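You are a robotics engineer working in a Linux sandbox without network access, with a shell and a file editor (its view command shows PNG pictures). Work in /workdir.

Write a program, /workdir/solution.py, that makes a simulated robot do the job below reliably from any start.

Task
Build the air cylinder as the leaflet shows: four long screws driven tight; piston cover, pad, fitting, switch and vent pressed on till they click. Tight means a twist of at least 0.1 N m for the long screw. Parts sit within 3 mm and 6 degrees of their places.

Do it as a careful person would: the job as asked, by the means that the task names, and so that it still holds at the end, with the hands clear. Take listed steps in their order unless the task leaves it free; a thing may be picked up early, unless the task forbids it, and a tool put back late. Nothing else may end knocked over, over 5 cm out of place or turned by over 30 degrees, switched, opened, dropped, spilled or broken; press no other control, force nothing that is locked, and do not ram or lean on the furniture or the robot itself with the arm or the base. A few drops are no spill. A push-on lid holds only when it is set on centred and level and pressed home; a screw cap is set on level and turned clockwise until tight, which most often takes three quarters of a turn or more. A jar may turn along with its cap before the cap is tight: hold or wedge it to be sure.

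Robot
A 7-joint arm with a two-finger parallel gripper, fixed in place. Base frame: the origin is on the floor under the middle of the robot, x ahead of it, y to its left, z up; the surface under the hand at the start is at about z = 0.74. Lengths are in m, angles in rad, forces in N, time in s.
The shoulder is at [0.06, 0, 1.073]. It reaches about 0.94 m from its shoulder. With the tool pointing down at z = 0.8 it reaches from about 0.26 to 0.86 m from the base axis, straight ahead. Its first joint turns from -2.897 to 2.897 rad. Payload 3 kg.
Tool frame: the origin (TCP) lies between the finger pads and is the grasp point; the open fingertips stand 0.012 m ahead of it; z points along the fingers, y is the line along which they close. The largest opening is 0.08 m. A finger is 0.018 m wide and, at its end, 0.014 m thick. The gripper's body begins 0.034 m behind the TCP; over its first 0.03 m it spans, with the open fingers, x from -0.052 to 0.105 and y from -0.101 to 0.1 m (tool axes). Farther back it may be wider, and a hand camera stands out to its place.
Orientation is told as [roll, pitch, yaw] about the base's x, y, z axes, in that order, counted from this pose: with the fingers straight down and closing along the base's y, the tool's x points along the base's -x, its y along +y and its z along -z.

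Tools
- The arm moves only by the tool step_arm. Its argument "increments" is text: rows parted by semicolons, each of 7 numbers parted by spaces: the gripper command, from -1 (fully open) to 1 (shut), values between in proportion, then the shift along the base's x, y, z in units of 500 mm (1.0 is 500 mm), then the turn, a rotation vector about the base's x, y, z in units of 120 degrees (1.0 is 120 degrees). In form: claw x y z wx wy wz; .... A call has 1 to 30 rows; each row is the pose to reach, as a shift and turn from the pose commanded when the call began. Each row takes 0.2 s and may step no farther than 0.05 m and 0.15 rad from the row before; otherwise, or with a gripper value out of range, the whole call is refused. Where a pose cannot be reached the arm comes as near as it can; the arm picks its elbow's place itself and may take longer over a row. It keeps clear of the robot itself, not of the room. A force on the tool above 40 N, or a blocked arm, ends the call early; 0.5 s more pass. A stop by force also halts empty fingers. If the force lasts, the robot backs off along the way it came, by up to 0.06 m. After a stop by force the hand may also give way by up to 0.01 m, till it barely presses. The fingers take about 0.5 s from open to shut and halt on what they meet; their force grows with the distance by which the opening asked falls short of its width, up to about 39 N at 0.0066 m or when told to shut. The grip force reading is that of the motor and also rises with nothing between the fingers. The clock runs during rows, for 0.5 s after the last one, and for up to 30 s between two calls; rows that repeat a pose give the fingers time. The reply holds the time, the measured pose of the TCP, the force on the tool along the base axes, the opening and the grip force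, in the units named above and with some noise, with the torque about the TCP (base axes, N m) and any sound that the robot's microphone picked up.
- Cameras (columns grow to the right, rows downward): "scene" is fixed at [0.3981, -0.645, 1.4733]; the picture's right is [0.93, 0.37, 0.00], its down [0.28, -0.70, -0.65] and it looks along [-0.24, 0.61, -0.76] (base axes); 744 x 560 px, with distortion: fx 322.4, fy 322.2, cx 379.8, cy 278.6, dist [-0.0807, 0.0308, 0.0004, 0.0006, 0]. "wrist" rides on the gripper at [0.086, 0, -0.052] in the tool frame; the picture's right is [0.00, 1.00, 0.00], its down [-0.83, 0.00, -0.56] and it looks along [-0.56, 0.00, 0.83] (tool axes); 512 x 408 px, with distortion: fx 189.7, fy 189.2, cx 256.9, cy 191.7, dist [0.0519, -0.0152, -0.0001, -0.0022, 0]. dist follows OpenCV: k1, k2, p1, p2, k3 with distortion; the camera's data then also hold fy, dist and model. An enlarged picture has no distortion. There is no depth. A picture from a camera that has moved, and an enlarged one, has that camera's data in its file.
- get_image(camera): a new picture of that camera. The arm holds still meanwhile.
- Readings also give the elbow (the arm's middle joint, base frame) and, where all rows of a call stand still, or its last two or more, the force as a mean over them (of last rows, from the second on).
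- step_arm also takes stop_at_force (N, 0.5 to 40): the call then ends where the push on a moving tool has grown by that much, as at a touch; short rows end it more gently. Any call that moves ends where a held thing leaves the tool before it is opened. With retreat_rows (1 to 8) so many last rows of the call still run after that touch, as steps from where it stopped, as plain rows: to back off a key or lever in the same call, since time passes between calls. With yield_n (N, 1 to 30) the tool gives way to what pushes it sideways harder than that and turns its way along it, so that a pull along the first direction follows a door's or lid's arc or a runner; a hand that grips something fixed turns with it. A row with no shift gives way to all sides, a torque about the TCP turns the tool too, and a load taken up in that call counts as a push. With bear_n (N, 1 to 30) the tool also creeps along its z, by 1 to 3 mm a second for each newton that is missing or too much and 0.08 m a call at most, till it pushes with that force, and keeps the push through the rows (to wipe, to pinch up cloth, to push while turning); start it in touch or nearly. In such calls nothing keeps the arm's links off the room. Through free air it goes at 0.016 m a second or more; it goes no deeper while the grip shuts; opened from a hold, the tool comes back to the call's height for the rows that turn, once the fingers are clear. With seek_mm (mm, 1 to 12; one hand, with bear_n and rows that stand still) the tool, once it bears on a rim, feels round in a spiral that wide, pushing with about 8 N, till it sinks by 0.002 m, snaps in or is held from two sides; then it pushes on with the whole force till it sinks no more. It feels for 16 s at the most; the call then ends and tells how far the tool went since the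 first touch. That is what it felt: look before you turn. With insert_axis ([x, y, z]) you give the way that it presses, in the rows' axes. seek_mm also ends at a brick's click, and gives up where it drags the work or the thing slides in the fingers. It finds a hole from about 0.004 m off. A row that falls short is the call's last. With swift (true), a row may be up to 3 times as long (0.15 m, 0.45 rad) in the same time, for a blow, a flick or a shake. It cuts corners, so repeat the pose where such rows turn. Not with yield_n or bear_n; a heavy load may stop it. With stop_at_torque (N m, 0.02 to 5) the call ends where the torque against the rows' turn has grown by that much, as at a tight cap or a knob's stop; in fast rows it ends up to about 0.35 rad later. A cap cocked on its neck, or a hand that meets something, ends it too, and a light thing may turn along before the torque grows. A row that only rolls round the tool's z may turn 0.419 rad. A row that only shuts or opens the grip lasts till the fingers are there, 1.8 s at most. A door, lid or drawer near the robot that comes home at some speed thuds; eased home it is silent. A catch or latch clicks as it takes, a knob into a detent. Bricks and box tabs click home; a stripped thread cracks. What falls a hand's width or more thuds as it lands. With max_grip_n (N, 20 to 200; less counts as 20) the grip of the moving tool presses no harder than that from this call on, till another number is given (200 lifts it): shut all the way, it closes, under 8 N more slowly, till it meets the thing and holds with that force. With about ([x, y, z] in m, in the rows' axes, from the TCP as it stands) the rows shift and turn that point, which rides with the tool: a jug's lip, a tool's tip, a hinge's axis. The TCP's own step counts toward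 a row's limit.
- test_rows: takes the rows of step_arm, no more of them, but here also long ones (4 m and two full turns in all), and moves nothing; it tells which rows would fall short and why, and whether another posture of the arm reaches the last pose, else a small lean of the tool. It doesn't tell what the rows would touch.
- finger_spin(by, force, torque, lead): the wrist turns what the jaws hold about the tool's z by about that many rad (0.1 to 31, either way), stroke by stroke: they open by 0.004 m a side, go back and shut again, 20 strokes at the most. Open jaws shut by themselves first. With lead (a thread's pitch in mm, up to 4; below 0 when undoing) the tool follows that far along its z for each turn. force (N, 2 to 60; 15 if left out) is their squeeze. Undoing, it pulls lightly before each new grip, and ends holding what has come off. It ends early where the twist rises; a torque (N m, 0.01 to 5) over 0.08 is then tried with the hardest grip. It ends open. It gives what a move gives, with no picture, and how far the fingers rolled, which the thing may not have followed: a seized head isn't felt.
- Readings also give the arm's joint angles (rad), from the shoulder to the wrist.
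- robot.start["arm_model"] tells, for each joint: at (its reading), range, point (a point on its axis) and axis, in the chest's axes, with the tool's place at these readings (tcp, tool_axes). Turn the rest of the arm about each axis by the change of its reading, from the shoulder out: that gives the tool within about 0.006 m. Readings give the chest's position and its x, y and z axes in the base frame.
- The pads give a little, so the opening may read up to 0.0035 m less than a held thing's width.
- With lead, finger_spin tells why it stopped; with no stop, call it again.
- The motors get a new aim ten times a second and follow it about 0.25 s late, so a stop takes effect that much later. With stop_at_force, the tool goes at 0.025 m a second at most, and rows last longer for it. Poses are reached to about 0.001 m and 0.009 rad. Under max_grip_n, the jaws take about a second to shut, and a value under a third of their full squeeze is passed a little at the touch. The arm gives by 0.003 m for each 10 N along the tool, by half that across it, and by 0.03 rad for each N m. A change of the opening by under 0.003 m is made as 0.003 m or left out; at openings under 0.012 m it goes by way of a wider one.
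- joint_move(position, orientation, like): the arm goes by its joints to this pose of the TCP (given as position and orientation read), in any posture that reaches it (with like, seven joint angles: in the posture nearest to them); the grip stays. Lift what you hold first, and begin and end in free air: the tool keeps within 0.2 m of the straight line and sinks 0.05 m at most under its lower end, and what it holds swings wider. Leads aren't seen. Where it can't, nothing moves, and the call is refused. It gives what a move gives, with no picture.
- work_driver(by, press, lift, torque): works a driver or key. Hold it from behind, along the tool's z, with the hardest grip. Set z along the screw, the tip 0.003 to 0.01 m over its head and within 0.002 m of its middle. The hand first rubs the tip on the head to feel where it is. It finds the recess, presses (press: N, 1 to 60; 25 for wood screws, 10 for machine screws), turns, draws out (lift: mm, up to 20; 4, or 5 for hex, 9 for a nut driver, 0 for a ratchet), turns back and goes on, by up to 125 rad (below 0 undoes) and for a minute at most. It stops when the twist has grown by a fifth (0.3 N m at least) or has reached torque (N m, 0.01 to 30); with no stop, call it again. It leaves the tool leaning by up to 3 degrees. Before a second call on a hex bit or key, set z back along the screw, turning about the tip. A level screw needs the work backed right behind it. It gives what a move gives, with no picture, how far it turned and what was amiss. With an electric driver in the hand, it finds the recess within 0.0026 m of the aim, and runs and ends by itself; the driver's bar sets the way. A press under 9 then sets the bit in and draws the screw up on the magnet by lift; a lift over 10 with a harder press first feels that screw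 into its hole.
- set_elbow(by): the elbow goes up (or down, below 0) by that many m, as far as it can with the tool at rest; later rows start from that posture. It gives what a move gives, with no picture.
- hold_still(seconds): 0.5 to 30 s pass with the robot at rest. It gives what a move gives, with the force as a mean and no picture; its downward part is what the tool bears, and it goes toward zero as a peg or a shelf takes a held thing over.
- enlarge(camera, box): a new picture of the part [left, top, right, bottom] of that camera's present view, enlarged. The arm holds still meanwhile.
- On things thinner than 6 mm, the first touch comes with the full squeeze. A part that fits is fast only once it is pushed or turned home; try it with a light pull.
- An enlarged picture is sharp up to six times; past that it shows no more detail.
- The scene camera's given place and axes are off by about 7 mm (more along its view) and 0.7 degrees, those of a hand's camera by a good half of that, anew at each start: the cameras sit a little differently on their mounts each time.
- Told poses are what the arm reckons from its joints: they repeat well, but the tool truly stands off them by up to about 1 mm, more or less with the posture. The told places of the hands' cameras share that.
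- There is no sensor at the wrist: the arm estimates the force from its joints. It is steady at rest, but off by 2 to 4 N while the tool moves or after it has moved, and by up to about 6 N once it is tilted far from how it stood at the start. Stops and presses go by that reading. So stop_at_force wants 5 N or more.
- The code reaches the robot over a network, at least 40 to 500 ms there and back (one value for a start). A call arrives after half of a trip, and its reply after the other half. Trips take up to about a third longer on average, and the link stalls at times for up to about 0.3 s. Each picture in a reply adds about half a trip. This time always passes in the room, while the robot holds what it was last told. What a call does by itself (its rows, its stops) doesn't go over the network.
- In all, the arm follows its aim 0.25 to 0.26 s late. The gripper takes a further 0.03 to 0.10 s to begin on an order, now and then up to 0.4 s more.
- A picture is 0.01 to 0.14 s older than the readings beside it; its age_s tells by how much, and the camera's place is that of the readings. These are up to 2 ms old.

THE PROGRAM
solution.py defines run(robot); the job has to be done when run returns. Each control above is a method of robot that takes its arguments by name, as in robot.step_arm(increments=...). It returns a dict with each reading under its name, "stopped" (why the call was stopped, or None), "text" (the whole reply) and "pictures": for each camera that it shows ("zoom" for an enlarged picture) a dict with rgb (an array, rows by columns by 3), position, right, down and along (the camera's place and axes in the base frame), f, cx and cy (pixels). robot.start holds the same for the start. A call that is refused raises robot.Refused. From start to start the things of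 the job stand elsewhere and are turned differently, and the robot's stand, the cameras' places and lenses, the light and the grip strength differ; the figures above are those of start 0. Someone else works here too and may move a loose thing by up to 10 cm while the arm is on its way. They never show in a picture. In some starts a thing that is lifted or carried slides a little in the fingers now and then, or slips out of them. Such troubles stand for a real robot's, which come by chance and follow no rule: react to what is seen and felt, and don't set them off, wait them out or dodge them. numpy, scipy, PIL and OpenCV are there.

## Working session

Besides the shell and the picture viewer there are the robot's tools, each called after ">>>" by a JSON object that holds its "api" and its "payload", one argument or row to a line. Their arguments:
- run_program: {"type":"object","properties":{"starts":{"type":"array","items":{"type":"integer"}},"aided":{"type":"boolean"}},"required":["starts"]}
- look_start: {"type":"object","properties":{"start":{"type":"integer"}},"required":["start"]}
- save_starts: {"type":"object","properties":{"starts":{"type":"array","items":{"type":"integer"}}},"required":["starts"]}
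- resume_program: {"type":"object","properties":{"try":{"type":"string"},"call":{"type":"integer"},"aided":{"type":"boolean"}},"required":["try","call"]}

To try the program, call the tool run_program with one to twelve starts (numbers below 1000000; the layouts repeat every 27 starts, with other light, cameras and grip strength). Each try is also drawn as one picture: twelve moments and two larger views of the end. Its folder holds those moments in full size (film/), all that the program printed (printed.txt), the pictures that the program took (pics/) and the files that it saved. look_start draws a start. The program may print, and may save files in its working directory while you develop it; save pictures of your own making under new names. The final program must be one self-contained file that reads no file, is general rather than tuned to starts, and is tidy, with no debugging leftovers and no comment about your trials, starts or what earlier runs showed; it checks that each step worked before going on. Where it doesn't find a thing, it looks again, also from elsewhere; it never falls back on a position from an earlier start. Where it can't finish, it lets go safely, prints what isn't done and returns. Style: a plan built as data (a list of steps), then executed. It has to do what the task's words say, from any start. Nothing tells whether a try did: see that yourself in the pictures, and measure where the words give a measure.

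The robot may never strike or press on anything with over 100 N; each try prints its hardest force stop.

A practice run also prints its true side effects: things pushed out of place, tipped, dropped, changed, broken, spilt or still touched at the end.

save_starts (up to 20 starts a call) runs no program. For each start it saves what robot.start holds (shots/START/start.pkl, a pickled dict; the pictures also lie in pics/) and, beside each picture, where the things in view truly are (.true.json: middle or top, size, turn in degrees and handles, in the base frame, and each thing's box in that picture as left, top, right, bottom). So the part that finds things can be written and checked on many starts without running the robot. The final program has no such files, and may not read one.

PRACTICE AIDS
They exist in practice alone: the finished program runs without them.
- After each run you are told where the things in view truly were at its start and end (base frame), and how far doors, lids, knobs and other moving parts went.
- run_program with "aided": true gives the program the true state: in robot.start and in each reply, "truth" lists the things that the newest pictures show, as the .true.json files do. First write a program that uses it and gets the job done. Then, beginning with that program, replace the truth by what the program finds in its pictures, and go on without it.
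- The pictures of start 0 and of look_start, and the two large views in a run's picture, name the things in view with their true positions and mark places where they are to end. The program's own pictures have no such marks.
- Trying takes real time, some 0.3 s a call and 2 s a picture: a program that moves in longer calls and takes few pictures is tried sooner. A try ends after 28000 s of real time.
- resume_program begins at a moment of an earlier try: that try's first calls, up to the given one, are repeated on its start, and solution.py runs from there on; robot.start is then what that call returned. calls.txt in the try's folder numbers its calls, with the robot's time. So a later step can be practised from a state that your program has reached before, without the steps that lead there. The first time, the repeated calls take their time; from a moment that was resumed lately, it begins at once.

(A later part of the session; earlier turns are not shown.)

```bash
cd /workdir; cat dev/src/10_basics.py dev/src/30_models.py
```

```text
"""Builds the air cylinder of the leaflet.

The wrist camera is calibrated on the fixture and the bench is surveyed. Every
part is then measured where it lies, gripped clear of its neighbours, measured
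again in the fingers, set in its place and checked there.
"""
from contextlib import suppress
from copy import copy
from dataclasses import dataclass, field, replace
from functools import cached_property, lru_cache
from heapq import heapify, heappop, heappush
from itertools import cycle, product
from operator import attrgetter, itemgetter

import cv2
import numpy as np
from scipy.optimize import least_squares
from scipy.spatial import cKDTree
from scipy.spatial.transform import Rotation

MM = 0.001
DEG = np.pi / 180
EX, EY, UP = np.eye(3)
BENCH_Z = 0.74
SKIN_STEP = 4 * MM
TOOL_DOWN = np.diag([-1.0, 1.0, -1.0])
WIDE_OPEN = 0.08


class Trouble(Exception):
    """A step did not work as it should."""


class DeadEnd(Exception):
    """There is no way to go on with the job."""


class Lost(Trouble):
    """A part has gone astray near the hand."""

    def __init__(self, kind):
        super().__init__(f"the {kind.name} has gone astray")
        self.kind = kind


# ---------------------------------------------------------------- geometry

def unit(v):
    return v / (np.linalg.norm(v, axis=-1, keepdims=True) + 1e-12)


def length(v):
    return float(np.linalg.norm(v))


def flat(v):
    return np.array([v[0], v[1], 0.0])


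def turn(rotvec):
    return cv2.Rodrigues(np.asarray(rotvec, float))[0]


def turn_between(a, b):
    """The shortest turn that takes direction a to direction b."""
    return turn(unit(np.cross(a, b)) * angle_between(a, b))


def rotvec_of(rot):
    return Rotation.from_matrix(rot).as_rotvec()


def angle_between(a, b):
    return float(np.arctan2(length(np.cross(a, b)), np.dot(a, b)))


def heading(v):
    return float(np.arctan2(v[1], v[0]))


def wrap(angle, period=2 * np.pi):
    return (angle + period / 2) % period - period / 2


def pose(p=(0, 0, 0), rot=None):
    t = np.eye(4)
    t[:3, 3] = p
    if rot is not None:
        t[:3, :3] = rot
    return t


def inverse(t):
    return pose(-t[:3, :3].T @ t[:3, 3], t[:3, :3].T)


def apply(t, points):
    return np.asarray(points, float) @ t[:3, :3].T + t[:3, 3]


def shifted(t, by):
    return pose(t[:3, 3] + by, t[:3, :3])


def at_height(t, z):
    return shifted(t, UP * (z - t[2, 3]))


def nudged(t, x, pivot=None):
    """The pose shifted by x[:3] and turned by x[3:] about a pivot, or else its own origin."""
    rot = turn(x[3:6])
    pivot = t[:3, 3] if pivot is None else pivot
    return pose(pivot + x[:3] + rot @ (t[:3, 3] - pivot), rot @ t[:3, :3])


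def blend(a, b, share):
    rot = turn(share * rotvec_of(b[:3, :3] @ a[:3, :3].T)) @ a[:3, :3]
    return pose(a[:3, 3] + share * (b[:3, 3] - a[:3, 3]), rot)


def spins_of(count):
    """Evenly spaced turns about z, as poses."""
    return [pose(rot=turn(UP * angle)) for angle in np.linspace(0, 2 * np.pi, count, endpoint=False)]


def tool_axes(yaw, tilt=0.0):
    """Fingers down with the camera behind them as seen along yaw; a positive
    tilt raises the camera's side."""
    return turn(UP * yaw) @ turn(EY * tilt) @ TOOL_DOWN

# ---------------------------------------------------------------- the things of the job

@dataclass(eq=False)
class Grip:
    """A way to hold a thing, in mm and degrees."""
    point: tuple                # midway between the fingers, in the thing's frame
    width: float
    depth: float = 9            # how far the fingertips go down past the point
    spins: tuple = ()           # turns of the hand about the thing's axis; any if it is round
    tilts: tuple = (-90, 90)    # how far the camera's side may be lowered and raised
    closed: float = 0           # the opening to ask for; a soft thing is gripped lightly
    squash: float = 0.001       # the share of its width that it may lose between the fingers


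@dataclass(eq=False)
class Kind:
    """What is known of a sort of thing beforehand."""
    name: str
    shape: Shape
    rests: list                 # the ways it may stand or lie at first, as poses over a point of the bench
    folds: int = 0              # how often it looks the same in a turn about its axis; 0 if round
    grips: tuple = ()
    flips: bool = False         # either end may be up
    lean: float = 1 * DEG       # how far it may lean from a rest
    rise: float = 1 * MM        # how far it may lie above a rest
    phases: int = 1             # how many turns about its axis to try in a picture
    tumbles: tuple = ()         # further ways in which it may lie after a fall

    def likenesses(self, steps=24):
        """The turns in its own frame that leave it as it was."""
        spins = spins_of(self.folds or steps)
        flip = pose(2 * self.shape.centre * UP, turn(EY * np.pi))
        return spins + [flip @ spin for spin in spins if self.flips]


@dataclass(eq=False)
class Thing:
    kind: Kind
    pose: np.ndarray

    @property
    def centre(self):
        return apply(self.pose, self.kind.shape.centre)

    @property
    def skin(self):
        return apply(self.pose, self.kind.shape.skin)

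    @property
    def upright(self):
        return abs(self.pose[2, 2]) > 0.7

    @property
    def tumbled(self):
        ups = [self.pose[2, 2], -self.pose[2, 2]][:1 + self.kind.flips]
        return all(abs(rest[2, 2] - up) > 0.5 for rest, up in product(self.kind.rests, ups))

    @property
    def yaw(self):
        return heading(self.pose[:3, 0]) * bool(self.kind.folds) if self.upright else heading(self.pose[:3, 2])

    def distance(self, points):
        return self.kind.shape.distance(apply(inverse(self.pose), points))

    def hides(self, points, eye):
        back = inverse(self.pose)
        return self.kind.shape.hides(apply(back, points), apply(back, eye))


def standing(height=0.0):
    return pose(UP * height * MM)


def lying(near, far):
    """The rest of a turned body on two points of its profile, (radius, height) in mm."""
    rot = turn(EY * (np.pi / 2 + np.arctan2(near[0] - far[0], far[1] - near[1])))
    return pose(-rot @ np.array([near[0], 0, near[1]]) * MM, rot)


def tipped(axis, degrees, height):
    """The rest of a thing that has tipped about an axis, with its origin at a height in mm."""
    return pose(UP * height * MM, turn(axis * degrees * DEG))


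def ring_kind(name, paint, outer, inner, bevel=1.0):
    return Kind(name, Shape(ring(paint, outer, inner, 8, bevel)), [standing()], 0, [Grip((0, 0, 4), outer, 3)], True,
                tumbles=[tipped(EY, 90, outer / 2)])


def rack_kind(name, x, y, height):
    return Kind(name, Shape(Block("wood", (-x, -y, 0), (x, y, height))), [standing()], 2)


BOLTS = [(x, y) for x in (-21.05, 21.05) for y in (-21.05, 21.05)]
PORT, POCKET, VENT_HOLE = (52.2, 0), (-49.7, 0), (0, 46.6)

FIXTURE = Kind("fixture", Shape(
    Block("grey", (-90, -55, 0), (90, 55, 12), 0.7),
    Block("grey", (-63.3, -29, 12), (67.7, 29, 34), 0.5),
    Block("yellow", (-70, -53, 11.7), (70, -47.4, 12.1)),
    Lathe("steel", [(19.8, 34), (19.8, 42.5), (18.3, 44)], [(6.05, 34), (6.05, 43), (7.05, 44)]),
    lines=[circle(5.67, 34, at) for at in BOLTS] + [circle(5.1, 34, PORT)] + rectangle(-55.1, -7.4, -44.3, 7.4, 34),
), [standing()], 1)
LEAFLET = Kind("leaflet", Shape(Block("paper", (-211, 0, -2), (211, 301, 0))), [tipped(EX, 60, 2)], 1)
DRIVER_RACK = rack_kind("driver rack", 95, 35, 70)
SCREW_RACK = rack_kind("screw rack", 85, 30, 58)
SWITCH_RACK = rack_kind("switch rack", 105, 30, 22)
CAP_HOLDER = rack_kind("cap holder", 55, 25, 11.3)
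GASKET_HOLDER = Kind("gasket holder", Shape(
    Block("wood", (-30, -35, 0), (30, 35, 8)), Block("wood", (-8, -30, 8), (8, 30, 16))), [standing()], 2)
HAND_DRIVER = Kind("hand driver", Shape(
    Lathe("lemon", [(10, 85), (11, 105), (15, 130), (15, 185), (11, 197)])), [standing()])
BIT_TIP = 7
DRIVER = Kind("electric driver", Shape(
    Lathe("steel", [(0.8, BIT_TIP), (3.3, BIT_TIP + 5), (3.3, 92)], edges=False),
    Lathe("black", [(4.5, 92), (14.2, 99.5), (14.2, 117)]),
    Block("scarlet", (-4, -32, 104), (4, 0, 112), 0.8),
    Block("scarlet", (-21, -21, 117), (21, 21, 226), 6.5),
    lines=[MM * np.array([[x, y, 131.4], [x, y, 195.5]]) for x in (-21.05, 21.05) for y in (-13, 13)]
    + [MM * np.array([[x, -13, z], [x, 13, z]]) for x in (-21.05, 21.05) for z in (131.4, 195.5)],
), [standing()], 1, [Grip((0, 0, 206), 42, spins=(0, 90, 180), tilts=(-90, 3))])

SWITCH = Kind("switch", Shape(
    Block("orange", (-4, -6, 0), (4, 6, 14), 1), Block("orange", (-6, -8, 14), (6, 8, 54), 1.3),
    lines=[circle(2, 54)]), [standing(8)], 2,
    [Grip((0, 0, 44), 16, spins=(0, 180)), Grip((0, 0, 44), 12, spins=(90, 270))],
    tumbles=[tipped(EY, 90, 6), tipped(EX, 90, 8)])
GASKET = Kind("gasket", Shape(ring("red", 49.8, 40.3, 4, 0, 0)), [standing(16)], 0,
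              [Grip((0, 0, 3), 50, 3.5), Grip((0, 0, 4), 50, 3)], True, tumbles=[standing()])
FITTING = Kind("fitting", Shape(
    Lathe("steel", [(3, 0), (4, 1), (4, 11.45)]),
    Nut("steel", 15.8, 11.45, 18.6),
    Lathe("black", [(7.3, 18.6), (7.3, 33.8)]),
    Lathe("blue", [(7.7, 33.8), (7.7, 37.05), (7.3, 37.45)], [(2.9, 33.8), (2.9, 37.05), (3.3, 37.45)]),
), [lying((7.9, 18), (7.7, 37))], 0, [Grip((0, 0, 31), 15), Grip((0, 0, 35), 15), Grip((0, 0, 15), 17)],
    lean=3 * DEG, phases=5, tumbles=[tipped(EY, 180, 37.45)])
ROD = Kind("rod", Shape(
    Lathe("steel", [(4.8, 0), (5.8, 1), (5.8, 8), (18.5, 8), (18.5, 13)]),
    Lathe("steel", [(10, 13), (10, 37), (9, 38)]),
    Lathe("steel", [(8, 38), (8, 141.5), (7, 142.5), (5, 142.5), (5, 154.5), (4, 155.5)]),
), [standing(), lying((18.5, 13), (8, 142))], 0,
    [Grip((0, 0, z), 16) for z in (131, 95, 70, 52)] + [Grip((0, 0, 29), 20)], rise=4 * MM)
SEAL = ring_kind("seal", "blue", 39.3, 20.6)
MAGNET = ring_kind("magnet", "brown", 37.1, 20.7)
COVER = ring_kind("piston cover", "white", 37.1, 16.5, 0)
SPRING = Kind("spring", Shape(Coil("steel", 11.55, 1, 40, 8)), [standing()], 0, [Grip((0, 0, 30), 25)], True,
              phases=8, tumbles=[tipped(EY, 90, 12.5)])
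BUMPER = ring_kind("bumper", "yellow", 30.1, 16.5)
BARREL = Kind("barrel", Shape(ring("grey", 48, 40.3, 100, 0.5, 1.2)), [standing()], 0,
              [Grip((0, 0, 96), 48, 7), Grip((0, 0, 80), 48)], True, tumbles=[tipped(EY, 90, 24)])
CAP = Kind("front cap", Shape(
    Block("grey", (-28.8, -28.8, 0), (28.8, 59.6, 18), 0.5),
    Lathe("grey", [(18.8, -6), (19.8, -5), (19.8, 0)], edges=False),
    lines=[circle(3.9, 18, at) for at in BOLTS] + [circle(12.2, 18), circle(4.85, 18, VENT_HOLE)],
), [tipped(EX, -6, 7)], 1,
    [Grip((0, y, 14), 57.6, 5, (90, 270)) for y in (16, 34, -2, 48, -17)], lean=8 * DEG, rise=4 * MM,
    tumbles=[tipped(EY, 180, 18), tipped(EX, 90, 28.8), tipped(EX, -90, 59.6)])
SCREW = Kind("long screw", Shape(
    Lathe("steel", [(2.3, 0), (3, 0.7), (3, 130.5), (5.4, 130.5), (5.4, 133.6), (4.5, 134.5)])),
    [], 0, [Grip((0, 0, 119), 6, tilts=(-7, 7)), Grip((0, 0, 114), 6), Grip((0, 0, 95), 6)],
    tumbles=[lying((3, 0.7), (5.4, 132))])
BUSH = Kind("bush", Shape(
    Lathe("brass", [(10.75, 0), (10.75, 16.5), (15, 16.5), (15, 20.5), (14.5, 21)], [(8.3, 0), (8.3, 20), (9.3, 21)]),
), [standing()], 0, [Grip((0, 0, 19), 30, 5), Grip((0, 0, 6), 21.5)],
    tumbles=[lying((10.75, 0), (15, 16.5)), tipped(EY, 180, 21)])
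WIPER = ring_kind("wiper", "green", 26, 16.5)
PAD = Kind("pad", Shape(Lathe("black", [(18, 0), (18, 20.7), (15.2, 23.5)]), lines=[circle(5.5, 0)]), [standing()], 0,
           [Grip((0, 0, 14), 36, closed=31, squash=0.05)], tumbles=[tipped(EY, 90, 18), tipped(EY, 180, 23.5)])
VENT = Kind("vent", Shape(
    Lathe("brass", [(2.95, 0), (3.95, 1), (3.95, 11)]),
    Nut("brass", 17, 11, 17),
    Lathe("ochre", [(8.5, 17), (7.5, 42), (5.5, 44)]),
), [lying((8.5, 17), (7.5, 42))], 0, [Grip((0, 0, 31), 16), Grip((0, 0, 37), 15.5), Grip((0, 0, 15), 18.3)],
    lean=3 * DEG, phases=5)

LOOSE = [FITTING, ROD, SEAL, MAGNET, SEAL, COVER, SPRING, BUMPER, BARREL, CAP, BUSH, WIPER, PAD, VENT]
FURNITURE = {       # with what belongs to each piece, in its frame
    LEAFLET: [(LEAFLET, pose([0, 0.301, 0], turn(EX * -120 * DEG)))],
    DRIVER_RACK: [(DRIVER, pose([-0.0425, 0, 0])), (HAND_DRIVER, pose([0.0425, 0, 0]))],
    SCREW_RACK: [(SCREW, pose([x, 0, 0.008])) for x in (-0.06, -0.02, 0.02, 0.06)],
    SWITCH_RACK: [(SWITCH, pose([0.075, 0, 0.008]))],
    GASKET_HOLDER: [(GASKET, standing(16))],
    CAP_HOLDER: [],
}


@lru_cache
def fingers_shape(opening_mm):
    """The fingers in the tool's frame."""
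    gap = opening_mm / 2
    return Shape(*[Block("black", (-x, side * (gap + y0), z0), (x, side * (gap + y1), z1)) for side in (-1, 1)
                   for x, y0, y1, z0, z1 in [(9, 0, 14, -6, 12), (10, 4, 20, -20, -6), (11, 4, 27, -35, -20)]])


PALM = Shape(Block("white", (-23, -104, -50), (23, 104, -34)), Block("white", (-28, -104, -70), (28, 104, -50)),
             Block("white", (-32, -104, -104), (32, 104, -70)), Block("black", (-53, -16, -77), (-23, 16, -34)))
WRIST = Shape(Block("black", (23, -7, -92), (75, 7, -55)), Block("black", (68, -16, -70), (91, 16, -34)),
              Block("black", (91, -16, -66), (98, 16, -38)), Block("black", (98, -16, -62), (105, 16, -46)),
              Block("white", (-45, -45, -170), (45, 45, -104)), Block("white", (-33, -95, -152), (33, 95, -104)))


@lru_cache
def hand_kind(opening_mm):
    """What the wrist camera can see of the hand."""
    return Kind("hand", Shape(*fingers_shape(opening_mm).solids, *PALM.solids), [])
```

```bash
cd /workdir; cat dev/src/50_arm.py dev/src/60_room.py
```

```text
# ---------------------------------------------------------------- the arm

class Chain:
    """The arm's kinematics."""

    def __init__(self, start):
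        model = start["arm_model"]
        chest = pose(start["chest position"], np.array(start["chest axes"]).T)
        self.at = np.array(model["at"])
        self.low, self.high = np.array(model["range"]).T + [[0.04], [-0.04]]
        self.low[3] = 0.5
        self.points = apply(chest, model["point"])
        self.axes = unit(np.array(model["axis"]) @ chest[:3, :3].T)
        self.tool = chest @ pose(model["tcp"], Rotation.from_matrix(np.array(model["tool_axes"]).T).as_matrix())
        self.shoulder = self.points[0]

    def forward(self, q):
        """The tool's pose, and each joint's point and axis."""
        rot, shift = np.eye(3), np.zeros(3)
        points, axes = np.empty((7, 3)), np.empty((7, 3))
        for k in range(7):
            points[k], axes[k] = rot @ self.points[k] + shift, rot @ self.axes[k]
            rot = rot @ turn(self.axes[k] * (q[k] - self.at[k]))
            shift = points[k] - rot @ self.points[k]
        return pose(shift, rot) @ self.tool, points, axes

    def balls(self, q):
        """Balls that hold the wrist and the forearm: their centres and radii."""
        _, points, axes = self.forward(q)
        wrist, fore, side, motor = points[4], axes[4], axes[5], points[6] - 0.107 * axes[6]
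        balls = [(motor, 0.052), (motor - 0.04 * axes[6], 0.052), ((motor + wrist) / 2, 0.055), (wrist, 0.062),
                 (wrist + 0.07 * side, 0.062), (wrist + 0.08 * side - 0.08 * fore, 0.05),
                 (wrist + 0.06 * side - 0.16 * fore, 0.05), (wrist - 0.25 * fore, 0.075), (points[3], 0.1)]
        return np.array([centre for centre, _ in balls]), np.array([radius for _, radius in balls])

    def strain(self, q):
        """How awkward a posture is: joints near their ends, the elbow or wrist swung out."""
        share = (2 * q - self.low - self.high) / (self.high - self.low)
        return (share ** 8).sum(-1) + 0.15 * q[..., 2] ** 2 + 0.03 * q[..., 4] ** 2

    def solve(self, goal, q, relax=False):
        """The posture near q with the tool at goal, or None. With relax it eases the strain, too."""
        q = np.array(q, float)
        for k in range(50):
            tool, points, axes = self.forward(q)
            error = np.r_[goal[:3, 3] - tool[:3, 3], 0.3 * rotvec_of(goal[:3, :3] @ tool[:3, :3].T)]
            easing = relax and k < 25
            if length(error) < 2e-4 and not easing:
                return q
            jacobian = np.hstack([np.cross(axes, tool[:3, 3] - points), 0.3 * axes]).T
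            pull = -0.3 * (self.strain(q + 1e-4 * np.eye(7)) - self.strain(q)) / 1e-4 if easing else np.zeros(7)
            for _ in range(2):
                step = pull + jacobian.T @ np.linalg.solve(jacobian @ jacobian.T + 1e-4 * np.eye(6),
                                                           error - jacobian @ pull)
                stuck = ((q <= self.low) & (step < 0)) | ((q >= self.high) & (step > 0))
                if not stuck.any():
                    break
                jacobian[:, stuck], pull[stuck] = 0, 0
            q = np.clip(q + step / max(1, np.abs(step).max() / 0.4), self.low, self.high)
        return None

    def may_reach(self, goal):
        return length(goal[:3, 3] - 0.21 * goal[:3, 2] - self.shoulder) < 0.81

    def postures(self, goal):
        """Postures with the tool at goal, the easiest first."""
        if not self.may_reach(goal):
            return []
        found = []
        for roll in (0.0,) if goal[2, 2] < -0.9 else (0.0, -1.4, 1.4):
            seed = np.array([heading(goal[:3, 3] - 0.2 * goal[:3, 2] - self.shoulder), 0.3, 0, 1.9, roll, 1.0, 0])
            tool = self.forward(seed)[0]
            across = tool[:3, :3].T @ turn_between(goal[:3, 2], tool[:3, 2]) @ goal[:3, 0]
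            middle = (self.low[6] + self.high[6]) / 2
            seed[6] = np.clip(middle + wrap(heading(across) - middle), self.low[6], self.high[6])
            q = self.solve(goal, seed, relax=True)
            if q is not None and all(length(q - other) > 0.3 for other in found):
                found.append(q)
        return sorted(found, key=self.strain)


class Arm:
    """Moves the tool and keeps the latest readings."""

    def __init__(self, robot):
        self.robot = robot
        self.chain = Chain(robot.start)
        self.claw = -1.0
        self.offset = np.zeros(3)
        self.sounds = ""            # what the microphone has picked up since this was last emptied
        self.read(robot.start)

    def read(self, reply):
        rot = Rotation.from_euler("xyz", reply["orientation"]).as_matrix() @ TOOL_DOWN
        self.tool = pose(reply["position"] - self.offset, rot)
        self.joints = np.array(reply["joint angles"])
        self.opening = reply["gripper_width"]
        self.force, self.twist = np.array(reply["ft_force"]), reply["moment"][2]
        self.stopped = reply.get("stopped")
        self.sounds += f" {reply.get('heard', '')}"

    def rows(self, steps, **options):
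        """One call of step_arm; the steps are shifts and turns from the pose at its start."""
        scaled = np.array(steps) / np.repeat([0.5, 120 * DEG], 3)
        text = "; ".join(" ".join(f"{value:.6f}" for value in [self.claw, *row]) for row in scaled)
        self.read(self.robot.step_arm(increments=text, **options))

    def move(self, *goals, speed=0.23, **options):
        """Goes straight from goal to goal, at one speed or one for each. Returns whether it got there."""
        path = [self.tool]
        for goal, pace in zip(goals, np.broadcast_to(speed, len(goals))):
            start = path[-1]
            count = max(length(goal[:3, 3] - start[:3, 3]) / (0.2 * pace),
                        length(rotvec_of(goal[:3, :3] @ start[:3, :3].T)) / 0.13)
            path += [blend(start, goal, share) for share in np.linspace(0, 1, int(count + 1.98))[1:]]
        for first in range(1, len(path), 30):
            self.rows([np.r_[t[:3, 3] - self.tool[:3, 3], rotvec_of(t[:3, :3] @ self.tool[:3, :3].T)]
                       for t in path[first:first + 30]], **options)
            if self.stopped:
                return False
        return True

    def swing(self, goal, joints):
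        """Goes to a pose by the joints or, if the robot refuses that, by rows along the same way."""
        angles = Rotation.from_matrix(goal[:3, :3] @ TOOL_DOWN).as_euler("xyz")
        try:
            self.read(self.robot.joint_move(position=goal[:3, 3].tolist(), orientation=angles.tolist(),
                                            like=joints.tolist()))
        except self.robot.Refused:
            self.move(*[self.chain.forward(q)[0] for q in np.linspace(self.joints, joints, 6)[1:]])
        return not self.stopped

    def aim_fingers(self, opening):
        """Sets the opening that the fingers take with the next move."""
        self.claw = 1 - 2 * min(opening, WIDE_OPEN) / WIDE_OPEN

    def fingers(self, opening):
        self.aim_fingers(opening)
        self.rows([np.zeros(6)])

    def bear_down(self, force, **options):
        """Creeps straight down till the tool pushes with a force, and keeps that up for a while."""
        self.rows([np.zeros(6)] * 8, bear_n=force, insert_axis=[0, 0, -1], **options)


def told_pose(picture):
    axes = np.stack([picture["right"], picture["down"], picture["along"]], 1)
    return pose(picture["position"], Rotation.from_matrix(axes).as_matrix())


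class Camera:
    """The wrist camera."""
    PITCH = 34.16 * DEG
    AXES = turn(-EY * PITCH) @ turn(UP * np.pi / 2)

    def __init__(self, arm):
        self.arm = arm
        self.lens = arm.robot.start["pictures"]["wrist"]
        self.told_mount = pose(apply(inverse(arm.tool), self.lens["position"]), self.AXES)
        self.error = pose()         # where the camera truly is, seen from where it is told to be
        self.bench = None
        self.pairs = []             # readings of the tool, each with the camera's told pose

    @property
    def mount(self):
        return self.told_mount @ self.error

    def box(self, points):
        """The part of the picture that holds the points."""
        lens = self.lens
        size = np.array(lens["rgb"].shape[1::-1])
        seen = apply(inverse(self.arm.tool @ self.mount), points)
        rays = np.clip(seen[:, :2] / np.maximum(seen[:, 2:], 1e-3), -1.3, 1.3)
        matrix = np.array([[lens["f"], 0, lens["cx"]], [0, lens.get("fy", lens["f"]), lens["cy"]], [0, 0, 1]])
        pixels = cv2.projectPoints(np.c_[rays, np.ones(len(rays))], np.zeros(3), np.zeros(3), matrix,
                                   np.array(lens.get("dist", np.zeros(5)), float))[0][:, 0]
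        low, high = np.clip([pixels.min(0), pixels.max(0)], 0, size)
        half = size / 2 * np.clip(((high - low) / size).max(), 1 / 6, 1)
        middle = np.clip((low + high) / 2, half, size - half)
        return [int(round(value)) for value in [*(middle - half), *(middle + half)]]

    def look(self, points, margin=10 * MM):
        """An enlarged view of the points and a margin about them."""
        points = np.vstack([np.atleast_2d(points) + margin * way for way in [*np.eye(3), *-np.eye(3)]])
        picture = self.arm.robot.enlarge(camera="wrist", box=self.box(points))["pictures"]["zoom"]
        told = told_pose(picture)
        self.pairs.append((self.arm.tool, told))
        if self.bench is None:
            self.bench = bench_colour(picture["rgb"])
        return View(picture, told @ self.error, told @ inverse(self.told_mount), self.arm.opening, self.bench)

    def facing(self, place, target, yaw):
        """The tool's pose at which the camera stands at a place and sees the target clear of the fingers."""
        rot = turn_between(-UP, target - place) @ tool_axes(yaw, self.PITCH - 14 * DEG)
        return pose(place - rot @ self.mount[:3, 3], rot)

    def calibrate(self, sightings):
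        """Finds how the camera truly sits from several (view, fixture as measured in it). Returns the fixture."""
        points = FIXTURE.shape.skin[::40]
        first = sightings[0][1]

        def misfit(x):
            error, fixture = nudged(pose(), x[:6]), nudged(first.pose, x[6:])
            gaps = [view.project(apply(inverse(view.camera @ error) @ fixture, points))
                    - view.pixels(apply(seen.pose, points)) for view, seen in sightings]
            level = np.r_[(fixture[2, 3] - BENCH_Z) / MM, fixture[:2, 2] / 0.002]
            return np.r_[np.ravel(gaps) * 2 / len(points) ** 0.5, x[:3] / (6 * MM), x[3:6] / 0.008, level]

        x = least_squares(misfit, np.zeros(12), x_scale=MM).x
        self.error = nudged(pose(), x[:6])
        self.match_readings()
        return Thing(FIXTURE, nudged(first.pose, x[6:]))

    def match_readings(self):
        """Tells the camera's place on the tool from the level offset that the tool's readings have."""
        rows = np.vstack([np.c_[told[:3, :3] @ self.AXES.T, -np.eye(3)[:, :2]] for _, told in self.pairs])
        x = np.linalg.lstsq(rows, np.ravel([told[:3, 3] - tool[:3, 3] for tool, told in self.pairs]), rcond=None)[0]
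        self.told_mount, self.arm.offset = pose(x[:3], self.AXES), np.r_[x[3:], 0]
        self.arm.tool = shifted(self.arm.tool, -self.arm.offset)

# ---------------------------------------------------------------- keeping clear

@lru_cache
def hand_boxes(opening_mm):
    """The hand's boxes in the tool's frame: centres, half sizes, and which of them are fingers."""
    fingers = fingers_shape(opening_mm).solids
    boxes = [*fingers, *PALM.solids, *WRIST.solids]
    return (np.array([box.centre for box in boxes]), np.array([box.half for box in boxes]),
            np.arange(len(boxes)) < len(fingers))


def hand_lowest(tool, opening):
    """The height of the lowest corner of each of the hand's boxes."""
    centres, halves, _ = hand_boxes(round(opening / MM))
    return apply(tool, centres)[:, 2] - halves @ np.abs(tool[2, :3])


def lift_needed(tool, opening, points, margin):
    """How far above a pose the hand has to stop, as it comes straight down, to keep a margin from the
    points (its body keeps 2 mm more) and to clear the bench. Zero if it gets there."""
    centres, halves, is_finger = hand_boxes(round(opening / MM))
    lift = max(0.0, (BENCH_Z + np.where(is_finger, 1, 5) * MM - hand_lowest(tool, opening)).max() - 1e-6)
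    halves = halves + margin + 2 * MM * ~is_finger[:, None]
    middles, spans = apply(tool, centres), halves @ np.abs(tool[:3, :3].T)
    x, y, z = points[points[:, 2] > (middles - spans)[:, 2].min()].T
    box, point = np.nonzero((z > (middles - spans)[:, 2:]) & (np.abs(x - middles[:, :1]) < spans[:, :1])
                            & (np.abs(y - middles[:, 1:2]) < spans[:, 1:2]))
    local = (np.stack([x[point], y[point], z[point]], 1) - middles[box]) @ tool[:3, :3]
    enter, leave = box_crossing(local, -tool[2, :3], halves[box])
    return leave[leave > enter].max(initial=lift)


def tops(points, cell=3 * MM):
    """Of the points that stand one above the other, the highest."""
    points = points[np.argsort(-points[:, 2])]
    return points[np.unique(np.round(points[:, :2] / cell) @ [1, 10000], return_index=True)[1]]


def obstacles(things, *without):
    return tops(np.vstack([np.empty((0, 3))] + [thing.skin for thing in things if thing not in without]))


def arm_room(chain, joints, points):
    """How far the wrist and the forearm stay from the bench and the points."""
    centres, radii = chain.balls(joints)
    room = (centres[:, 2] - radii).min() - BENCH_Z
    gaps = points[points[:, 2] > BENCH_Z + room - 0.05, None] - centres
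    gaps[..., 2] = np.minimum(gaps[..., 2], 0)
    return (np.linalg.norm(gaps, axis=-1) - radii).min(initial=room)


def around(points, place, radius):
    return points[np.linalg.norm(points[:, :2] - place[:2], axis=1) < radius]


class Pilot:
    """Takes the hand, and what it holds, from place to place above the things on the bench."""
    CRUISE = 0.2

    def __init__(self, arm, things):
        self.arm, self.chain, self.things = arm, arm.chain, things
        self.load = None            # the held thing, with its pose in the tool's frame
        self.grip = None            # how that is held

    def load_skin(self, tool):
        return apply(tool, self.load.skin[::5]) if self.load else np.empty((0, 3))

    def height(self, tool):
        """How far above the bench the hand and its load are."""
        return min(hand_lowest(tool, self.arm.opening).min(), self.load_skin(tool)[:, 2].min(initial=9)) - BENCH_Z

    def raised(self, tool, height):
        return shifted(tool, UP * max(0.0, height - self.height(tool)))

    def lifted(self, joints, height, reach=1.0):
        """A posture with the hand raised to a height and drawn in to a reach, if the arm can do that."""
        tool = self.chain.forward(joints)[0]
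        out = flat(tool[:3, 3] - self.chain.shoulder)
        higher = self.chain.solve(self.raised(shifted(tool, unit(out) * min(0.0, reach - length(out))), height), joints)
        return joints if higher is None else higher

    def swing_is_clear(self, start, end, points):
        floor = min(self.CRUISE, *(self.height(self.chain.forward(joints)[0]) for joints in (start, end))) - 0.03
        points = points[points[:, 2] > BENCH_Z + floor - 0.03]
        for joints in np.linspace(start, end, int(np.abs(end - start).max() / 0.04) + 2):
            tool = self.chain.forward(joints)[0]
            load, near = self.load_skin(tool), around(points, tool[:3, 3], 0.3)
            if (self.height(tool) < floor or arm_room(self.chain, joints, points) < 0.02
                    or lift_needed(tool, self.arm.opening, near, 0.015) > 0
                    or (len(load) and len(near) and cKDTree(load).query(near)[0].min() < 0.02)):
                return False
        return True

    def legs(self, start, end):
        """The swing between two postures, cut into legs that keep near a straight line."""
        path = np.array([self.chain.forward(joints)[0][:3, 3] for joints in np.linspace(start, end, 9)])
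        if (np.linalg.norm(path - np.linspace(path[0], path[-1], 9), axis=1).max() < 0.15
                and path[:, 2].min() > min(path[0, 2], path[-1, 2]) - 0.035):
            return [end]
        return self.legs(start, (start + end) / 2) + self.legs((start + end) / 2, end)

    def route(self, joints, points):
        """The lowest clear way to above a posture, direct or else nearer to the shoulder:
        the pose to rise to, and the postures to swing through."""
        for detour in (False, True):
            start, end = self.arm.joints, joints
            for height in np.arange(2, 20) * self.CRUISE / 8:
                start, end = self.lifted(start, height), self.lifted(end, height)
                stops = [start, *[self.lifted(stop, height, 0.6) for stop in (start, end) if detour], end]
                swings = list(zip(stops, stops[1:]))
                if height >= self.CRUISE and all(self.swing_is_clear(*swing, points) for swing in swings):
                    return self.chain.forward(start)[0], [leg for swing in swings for leg in self.legs(*swing)]
        raise Trouble("there is no clear way for the arm")

    def holds(self):
        return self.arm.opening / MM > 0.3 * self.grip.width + 0.7 * self.grip.closed

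    def require_load(self):
        if self.load and not self.holds():
            kind, self.load = self.load.kind, None
            raise Lost(kind)

    def require(self, arrived):
        self.require_load()
        if not arrived:
            raise Trouble(f"the arm was stopped on its way ({self.arm.stopped})")

    def travel(self, goal, joints):
        """Up, across and straight down to a pose; slowly where the hand passes close by something."""
        arm, points = self.arm, obstacles(self.things)
        apart = inverse(goal) @ at_height(arm.tool, goal[2, 3])
        if length(apart[:3, 3]) > 12 * MM or length(rotvec_of(apart[:3, :3])) > 8 * DEG:
            there = self.chain.solve(goal, joints)
            top, legs = self.route(joints if there is None else there, points)
            self.require(top[2, 3] < arm.tool[2, 3] + 3 * MM or arm.move(top))
            for leg in legs:
                self.require(arm.swing(self.chain.forward(leg)[0], leg))
            if arm.tool[2, 3] < goal[2, 3] + 3 * MM:
                return
        level = max(arm.tool[2, 3], goal[2, 3])
        tight = goal[2, 3] + lift_needed(goal, arm.opening, around(points, goal[:3, 3], 0.2), 10 * MM)
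        self.require(arm.move(at_height(arm.tool, level), at_height(goal, level), at_height(goal, min(tight, level)),
                              goal, speed=[0.1, 0.1, 0.23, 0.05]))
```

```bash
cd /workdir; cat dev/src/80_grasp.py dev/src/85_untangle.py
```

```text
# ---------------------------------------------------------------- planning a grasp

RELEASE_GAP = 3.5 * MM
HEADROOM = 0.12
ARM_ROOM = 12 * MM
MOST_SLANT = 43 * DEG
FALL_COST = 30
# The room kept round the hand, the gap between each open finger and the thing, and the cost of so little room.
CLEARANCES = [(14 * MM, 7 * MM, 0.0), (6 * MM, 6 * MM, 0.6), (3 * MM, 4 * MM, 1.5), (1 * MM, 3 * MM, 3.5)]
ROOMY = CLEARANCES[:-1]
SIGHT_LINE = unit(np.array([-86.0, 0, 55]))     # from the camera to the fingers, in the tool's frame
TILTS = np.array([tool_axes(0, tilt * DEG) for tilt in range(-180, 180, 5)])


@dataclass
class Seat:
    """Where a thing is to go."""
    poses: list                 # any of these will do
    most_fall: float            # how far it may slide down to there by itself
    mouth: float = BENCH_Z      # the height of the rim or pin that guides it
    work: tuple = ()            # the things by which the camera aims
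    firm: bool = False          # the mouth bears being felt for


@dataclass
class Grasp:
    """A way to put the fingers round a thing."""
    grip: Grip
    tool: np.ndarray
    hold: np.ndarray            # the thing's pose in the tool's frame once the fingers are shut
    cost: float


@dataclass
class Stance:
    """A pose of the tool that the arm can take, and how much there is against it."""
    tool: np.ndarray
    joints: np.ndarray
    cost: float
    opening: float
    fall: float = 0.0           # how far above its seat the held thing has to be let go


@dataclass
class Transfer:
    """A way to take a thing and to set it down."""
    thing: Thing
    grasp: Grasp
    pick: Stance
    place: Stance

    @property
    def cost(self):
        return self.pick.cost + self.place.cost


def levelled(thing):
    """A thing's pose without a lean that is too slight to be real."""
    if angle_between(thing.pose[:3, 2], UP) > 2.5 * DEG:
        return thing.pose
    return nudged(thing.pose, np.r_[0, 0, 0, np.cross(thing.pose[:3, 2], UP)], thing.centre)


def grasps(thing, yaw):
    """The ways to put the fingers round a thing from above, beginning at a yaw if it stands and is round."""
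    rest = levelled(thing)
    first = heading(turn(UP * yaw)[:, 0] @ rest[:3, :3] if thing.upright else rest[2, :3])
    for rank, grip in enumerate(thing.kind.grips):
        point, (least, most) = apply(rest, np.array(grip.point) * MM), np.sin(np.array(grip.tilts) * DEG)
        for spin in np.array(grip.spins or range(0, 360, 15 if thing.upright else 180)) * DEG:
            turned = rest @ pose(rot=turn(UP * (first + spin)))
            facing, held = (rest[:3, :3] @ turn(UP * spin), rest) if grip.spins else (turned[:3, :3], turned)
            for rot in facing @ TILTS:
                if rot[2, 2] < -np.cos(MOST_SLANT) and least < rot[2, 0] < most and abs(rot[2, 1]) < 0.4:
                    tips = 12 * MM * rot[2, 2] - 9 * MM * abs(rot[2, 0])
                    tool = at_height(pose(point - 3 * MM * rot[:, 2], rot), point[2] - grip.depth * MM - tips)
                    hold = inverse(tool) @ held
                    end_on = not thing.upright and abs(hold[:3, 2] @ SIGHT_LINE) > 0.92
                    yield Grasp(grip, tool, hold, 0.3 * rank + 2 * (1 + rot[2, 2]) + 2 * end_on)


def fingertips_on(point, yaw, tilt, side=0.0):
    """The tool's pose with the lowest edge of the fingertips on a point, which may lie to one side."""
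    return pose(point, tool_axes(yaw, tilt)) @ pose([9 * MM * np.sign(tilt), side, -12 * MM])


def is_covered(thing, things):
    """Whether another loose thing lies on a thing."""
    lifted = np.vstack([thing.skin + UP * lift for lift in (8 * MM, 16 * MM)])
    return any(other is not thing and other.kind.grips and other.centre[2] > thing.centre[2] + 2 * MM
               and other.distance(lifted).min() < -2 * MM for other in things)


class Planner:
    """Chooses grasps with which the hand keeps clear of everything, where it takes a thing and where it sets it."""

    def __init__(self, chain, things):
        self.chain, self.things = chain, things
        self.veer = 0.0             # the yaw liked best, counted from the line from the shoulder to the tool

    def liked_yaw(self, place):
        return heading(place - self.chain.shoulder) + self.veer

    def wryness(self, tool):
        return 0.12 * abs(wrap(heading(tool[:3, 1]) - np.pi / 2 - self.liked_yaw(tool[:3, 3])))

    def stance(self, tool, cost, opening, points, fall=0.0):
        """The stance at a pose from which the tool can also go straight up; None if there is none."""
        for joints in self.chain.postures(tool):
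            room = arm_room(self.chain, joints, points)
            higher = self.chain.solve(shifted(tool, UP * HEADROOM), joints)
            if room > ARM_ROOM and higher is not None and np.abs(higher - joints).max() < 1.2:
                strain = max(self.chain.strain(joints), self.chain.strain(higher))
                return Stance(tool, joints, cost + 1.5 * strain + max(0.0, 2 - room / 0.02), opening, fall)
        return None

    def best_stance(self, tools, opening, points, most_fall):
        """The best stance among some poses for a hand that may stop short of them by most_fall."""
        options = []
        for tool in tools:
            near, falls = around(points, tool[:3, 3], 0.2), []
            for margin, _, cost in reversed(CLEARANCES):
                fall = lift_needed(tool, opening, near, margin)
                if fall > most_fall:
                    break
                falls.append((cost + FALL_COST * fall + self.wryness(tool), fall, shifted(tool, UP * fall)))
            options += sorted(falls, key=itemgetter(0))[:1]
        best = None
        for cost, fall, tool in sorted(options, key=itemgetter(0)):
            if best and best.cost < cost + 0.25:
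                break
            stance = self.stance(tool, cost, opening, points, fall)
            best = stance if stance and (not best or stance.cost < best.cost) else best
        return best

    def place(self, grip, hold, seat, points):
        """The best stance for setting a held thing in a seat, or None."""
        tools = [tool for tool in np.array(seat.poses) @ inverse(hold) if tool[2, 2] < 0.1]
        return self.best_stance(tools, grip.width * MM + 2 * RELEASE_GAP, points, max(0.0, seat.most_fall - 1.5 * MM))

    def pushing(self, thing, opening, scene, slack):
        """The best stance with the fingertips on a thing's top, or within some slack above it; or None."""
        top = flat(thing.centre) + UP * thing.skin[:, 2].max()
        for tilts in [0], [-30, 30], [-62, -70, 78]:
            tools = [fingertips_on(top, yaw * DEG, tilt * DEG) for yaw, tilt in product(range(0, 360, 15), tilts)]
            stance = self.best_stance(tools, opening, obstacles(scene, thing), slack)
            if stance:
                return stance
        return None

    def picks(self, thing, points, clearances):
        """The grasps that keep clear of the points, the best first, each with the opening for it."""
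        near, own = around(points, thing.centre, 0.2 + thing.kind.shape.radius), tops(thing.skin)
        near[near[:, 2] < thing.skin[:, 2].min() + 2 * MM, 2] -= 2.5 * MM      # what it rests on needs little margin

        def fitted(grasp, margin, gap, cost):
            opening = min(grasp.grip.width * MM + 2 * gap, WIDE_OPEN)
            lift = lift_needed(grasp.tool, opening, near, margin)
            if lift < (grasp.grip.depth - 2) * MM:
                lift = max(lift, lift_needed(grasp.tool, opening, own, 0.3 * MM))
            if lift < (grasp.grip.depth - 2) * MM:
                tool = shifted(grasp.tool, UP * lift)
                return replace(grasp, tool=tool, hold=inverse(tool) @ grasp.tool @ grasp.hold,
                               cost=grasp.cost + cost + lift / 0.01), opening
            return None

        queue = [(grasp.cost + self.wryness(grasp.tool), number, grasp, None)
                 for number, grasp in enumerate(grasps(thing, self.liked_yaw(thing.centre)))]
        heapify(queue)
        while queue:
            cost, number, grasp, opening = heappop(queue)
            if opening:
                yield grasp, opening
            elif self.chain.may_reach(grasp.tool) and fitted(grasp, *clearances[-1]):
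                grasp, opening = next(filter(None, (fitted(replace(grasp, cost=cost), *room) for room in clearances)))
                heappush(queue, (grasp.cost, number, grasp, opening))

    def can_take(self, thing, points, clearances):
        return any(self.stance(grasp.tool, 0.0, opening, points)
                   for grasp, opening in self.picks(thing, points, clearances))

    def transfer(self, thing, seat, scene, clearances=ROOMY):
        """The best way to bring a thing to a seat among the things of a scene, or None."""
        points, places, best = obstacles(scene, thing), {}, None
        for grasp, opening in [] if is_covered(thing, scene) else self.picks(thing, points, clearances):
            grip, hold = grasp.grip, grasp.hold
            if best and grasp.cost + FALL_COST * best.place.fall + 0.25 > best.cost:
                break
            key = (grip, *np.round(hold[:3, 3] / (2 * MM)), *np.round(hold[:3, :3].ravel() * 30))
            if key not in places:
                places[key] = hold, self.place(grip, hold, seat, points)
            like, place = places[key]
            if place and (not best or grasp.cost + place.cost + 0.25 < best.cost):
                pick = self.stance(grasp.tool, grasp.cost, opening, points)
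                if pick and (not best or pick.cost + place.cost < best.cost):
                    best = Transfer(thing, grasp, pick, replace(place, tool=place.tool @ like @ inverse(hold)))
        return best

    def best_transfer(self, things, seat, scene, clearances=ROOMY):
        """The best way to bring any one of some things to a seat, or None."""
        transfers = [self.transfer(thing, seat, scene, clearances) for thing in things]
        return min(filter(None, transfers), key=attrgetter("cost"), default=None)


# ---------------------------------------------------------------- making room

@dataclass
class Drag:
    """A way to slide a thing along the bench under the fingertips."""
    thing: Thing
    pick: Stance
    path: list                  # the tool's poses on the way, in its frame at the start


class Untangler:
    """Plans the moves after which a part that is hemmed in, or at the edge of the arm's reach, can be taken."""

    def __init__(self, surveyor, planner):
        self.surveyor, self.planner, self.chain, self.things = surveyor, planner, planner.chain, planner.things

    def rooms(self, spots, points):
        """How much room the hand has at spots, less what they lie beyond easy reach."""
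        shadows = np.minimum(1.5 * (points[:, 2] - BENCH_Z), 0.1)
        return np.array([(np.linalg.norm(points[:, :2] - spot[:2], axis=1) - shadows).min()
                         - max(0.0, length(flat(spot - self.chain.shoulder)) - 0.75) for spot in spots])

    def free_spots(self, scene):
        """Places on the bench that are in easy reach and clear of everything; the roomiest first."""
        spots = np.array([flat(self.chain.shoulder) + reach * turn(UP * yaw)[:, 0] + UP * BENCH_Z
                          for reach in np.arange(0.44, 0.73, 0.02) for yaw in np.arange(-np.pi, np.pi, 0.035)])
        spots = spots[self.surveyor.inside(spots) > 0.07]
        rooms = self.rooms(spots, obstacles(dict.fromkeys(self.things + scene))[::3])
        for _ in range(6):
            spot = spots[rooms.argmax()]
            rooms[np.linalg.norm(spots - spot, axis=1) < 0.06] = -1
            yield spot

    def way_aside(self, thing, scene, seat, clearances):
        """A transfer to a free spot; with a seat, to one from which it can later go there. None if there is none."""
        kind, others, planner = thing.kind, obstacles(self.things, thing), self.planner
        if not planner.can_take(thing, others, clearances):
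            return None
        rests = sorted(kind.rests, key=lambda rest: abs(rest[2, 2] - thing.pose[2, 2]))[:1]
        rests = [shifted(rest, -flat(apply(rest, kind.shape.centre))) for rest in rests + list(kind.tumbles) * thing.tumbled
                 if Thing(kind, rest).skin[:, 2].min() < 2 * MM]
        scene = [other for other in scene if other is not thing]
        for spot, rest in product(self.free_spots(scene), rests):
            laid = [Thing(kind, pose(spot) @ spin @ rest) for spin in spins_of(8)]
            near = around(others, spot, 0.2) * [1, 1, 0] + UP * laid[0].centre[2]
            laid = [there for there in laid if there.distance(near).min(initial=1) > 0.015]
            if seat:
                distinct = laid if kind.folds or abs(rest[2, 2]) < 0.7 else laid[:1]
                later = [planner.transfer(there, seat, scene) for there in distinct]
                least = min((way.cost for way in later if way), default=0)
                laid = [there for there, way in zip(laid, cycle(later)) if way and way.cost < least + 1]
            poses = [there.pose @ spin for there in laid for spin in spins_of(kind.folds or 2)]
            transfer = poses and planner.transfer(thing, Seat(poses, 5 * MM), self.things, clearances)
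            if transfer:
                return transfer
        return None

    def footholds(self, thing, points):
        """The stances with both fingertips, or one of the open fingers, on a thing's top; the best first."""
        own, near, stances = tops(thing.skin), around(points, thing.centre, 0.25), []
        contacts = [(0.55 * thing.kind.grips[0].width * MM, 0.0)]
        contacts += [(WIDE_OPEN, side * (WIDE_OPEN / 2 + 7 * MM)) for side in (-1, 1) if thing.upright]
        yaws = np.arange(0, 360, 10) * DEG if thing.upright else thing.yaw + np.array([0, np.pi])
        options = []
        for (opening, side), yaw, tilt in product(contacts, yaws, np.arange(-55, 56, 5) * DEG):
            tool = fingertips_on(thing.centre, yaw, tilt, side)
            if self.chain.may_reach(tool):
                tool = shifted(tool, UP * lift_needed(tool, opening, own, 0.0))
                costs = (cost for margin, _, cost in CLEARANCES if not lift_needed(tool, opening, near, margin))
                if not lift_needed(tool, opening, near, CLEARANCES[-1][0]):
                    options.append((next(costs) + bool(side) + 2 * abs(tilt) + self.planner.wryness(tool), tool, opening))
        for cost, tool, opening in sorted(options, key=itemgetter(0)):
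            stances += filter(None, [self.planner.stance(tool, cost, opening, points)])
            if len(stances) == 40:
                break
        return sorted(stances, key=attrgetter("cost"))

    def slides(self, thing):
        """The paths along which a thing can slide without meeting anything, each as a list of moves."""
        near = [other for other in self.things if other is not thing and other.distance(thing.centre) < 0.2]
        skin = thing.skin[::3]

        def gaps(move):
            return np.array([other.distance(apply(move, skin)).min() for other in near])

        least = np.minimum(gaps(pose()), 6 * MM) - MM
        twists = np.array([0, 45, -45, 90, -90] if thing.kind.folds else [0]) * DEG
        for way, reach, twist in product(spins_of(18), (0.02, 0.04, 0.07, 0.1), twists):
            shares = np.linspace(0, 1, 2 + int(max(reach / 0.006, abs(twist) / 0.12)))[1:]
            path = [nudged(pose(), share * np.r_[reach * way[:3, 0], 0, 0, twist], thing.centre) for share in shares]
            if all((gaps(move) > least).all() for move in path[::-1]):
                yield path

    def follows(self, stance, path, points):
        """Whether the hand keeps clear, and the arm keeps its posture, on a path from a stance."""
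        near = around(points, stance.tool[:3, 3], 0.3)
        if any(lift_needed(move @ stance.tool, stance.opening, near, 1.5 * MM) for move in path[::-1]):
            return False
        joints = self.chain.solve(path[-1] @ stance.tool, stance.joints)
        return joints is not None and arm_room(self.chain, joints, points) > ARM_ROOM

    def drag(self, thing):
        """A drag to where a low thing can be taken or, failing that, has more room. None if there is none."""
        points = obstacles(self.things, thing)
        low = thing.kind in LOOSE and thing.skin[:, 2].max() < BENCH_Z + 0.045
        stances = self.footholds(thing, points) if low else []
        paths = list(self.slides(thing)) if stances else []
        ends = [thing.centre] + [apply(path[-1], thing.centre) for path in paths]
        rooms, inside = np.minimum(self.rooms(ends, points), 0.05), self.surveyor.inside(ends)
        gains = rooms[1:] - rooms[0] - [len(path) * MM for path in paths]
        fallback = None
        for k in np.argsort(-gains):
            path, onward = paths[k], inside[k + 1] > min(0.05, inside[0])
            stance = onward and next((stance for stance in stances if self.follows(stance, path, points)), None)
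            if stance:
                drag = Drag(thing, stance, [inverse(stance.tool) @ move @ stance.tool for move in path])
                if self.planner.can_take(Thing(thing.kind, path[-1] @ thing.pose), points, ROOMY[:-1]):
                    return drag
                fallback = fallback or (drag if gains[k] > 0 else None)
        return fallback

    def way_out(self, thing, scene, seat=None):
        """The safest move that frees a thing: a roomy transfer, else a drag, else a tight transfer. Or None."""
        if is_covered(thing, self.things):
            return None
        return (self.way_aside(thing, scene, seat, ROOMY) or self.drag(thing)
                or self.way_aside(thing, scene, seat, CLEARANCES))

    def remedy(self, thing, seat, scene):
        """A move of a thing, or of a loose neighbour, after which the thing can go to a seat. Or None."""
        def is_free_without(*others):
            return self.planner.transfer(thing, seat, [other for other in scene if other not in others])

        gaps = {other: other.distance(thing.skin).min() for other in self.surveyor.loose(*LOOSE)
                if other in scene and other is not thing}
        near, blockers = sorted((other for other in gaps if gaps[other] < 0.12), key=gaps.get), []
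        if near and is_free_without(*near):
            blockers = [other for other in near if is_free_without(other)] or near[:1]
        ways = [self.way_out(thing, scene, seat)] + [self.way_out(other, scene) for other in blockers]
        if not any(ways):
            ways = [self.way_out(other, scene) for other in near if gaps[other] < other.skin[:, 2].max() - BENCH_Z + 0.015]
        return min(filter(None, ways), key=lambda way: way.pick.cost + 2 * isinstance(way, Drag), default=None)

    def push_remedy(self, thing, opening, slack):
        """A move of a loose part that keeps the fingertips from a thing's top, or None."""
        loose = self.surveyor.loose(*LOOSE)
        stance = self.planner.pushing(thing, opening, [other for other in self.things if other not in loose], slack)
        blockers = [other for other in loose if stance and (
            lift_needed(stance.tool, opening, other.skin, 3 * MM)
            or arm_room(self.chain, stance.joints, other.skin) < ARM_ROOM)]
        return next(filter(None, (self.way_out(other, self.things) for other in blockers)), None)
```

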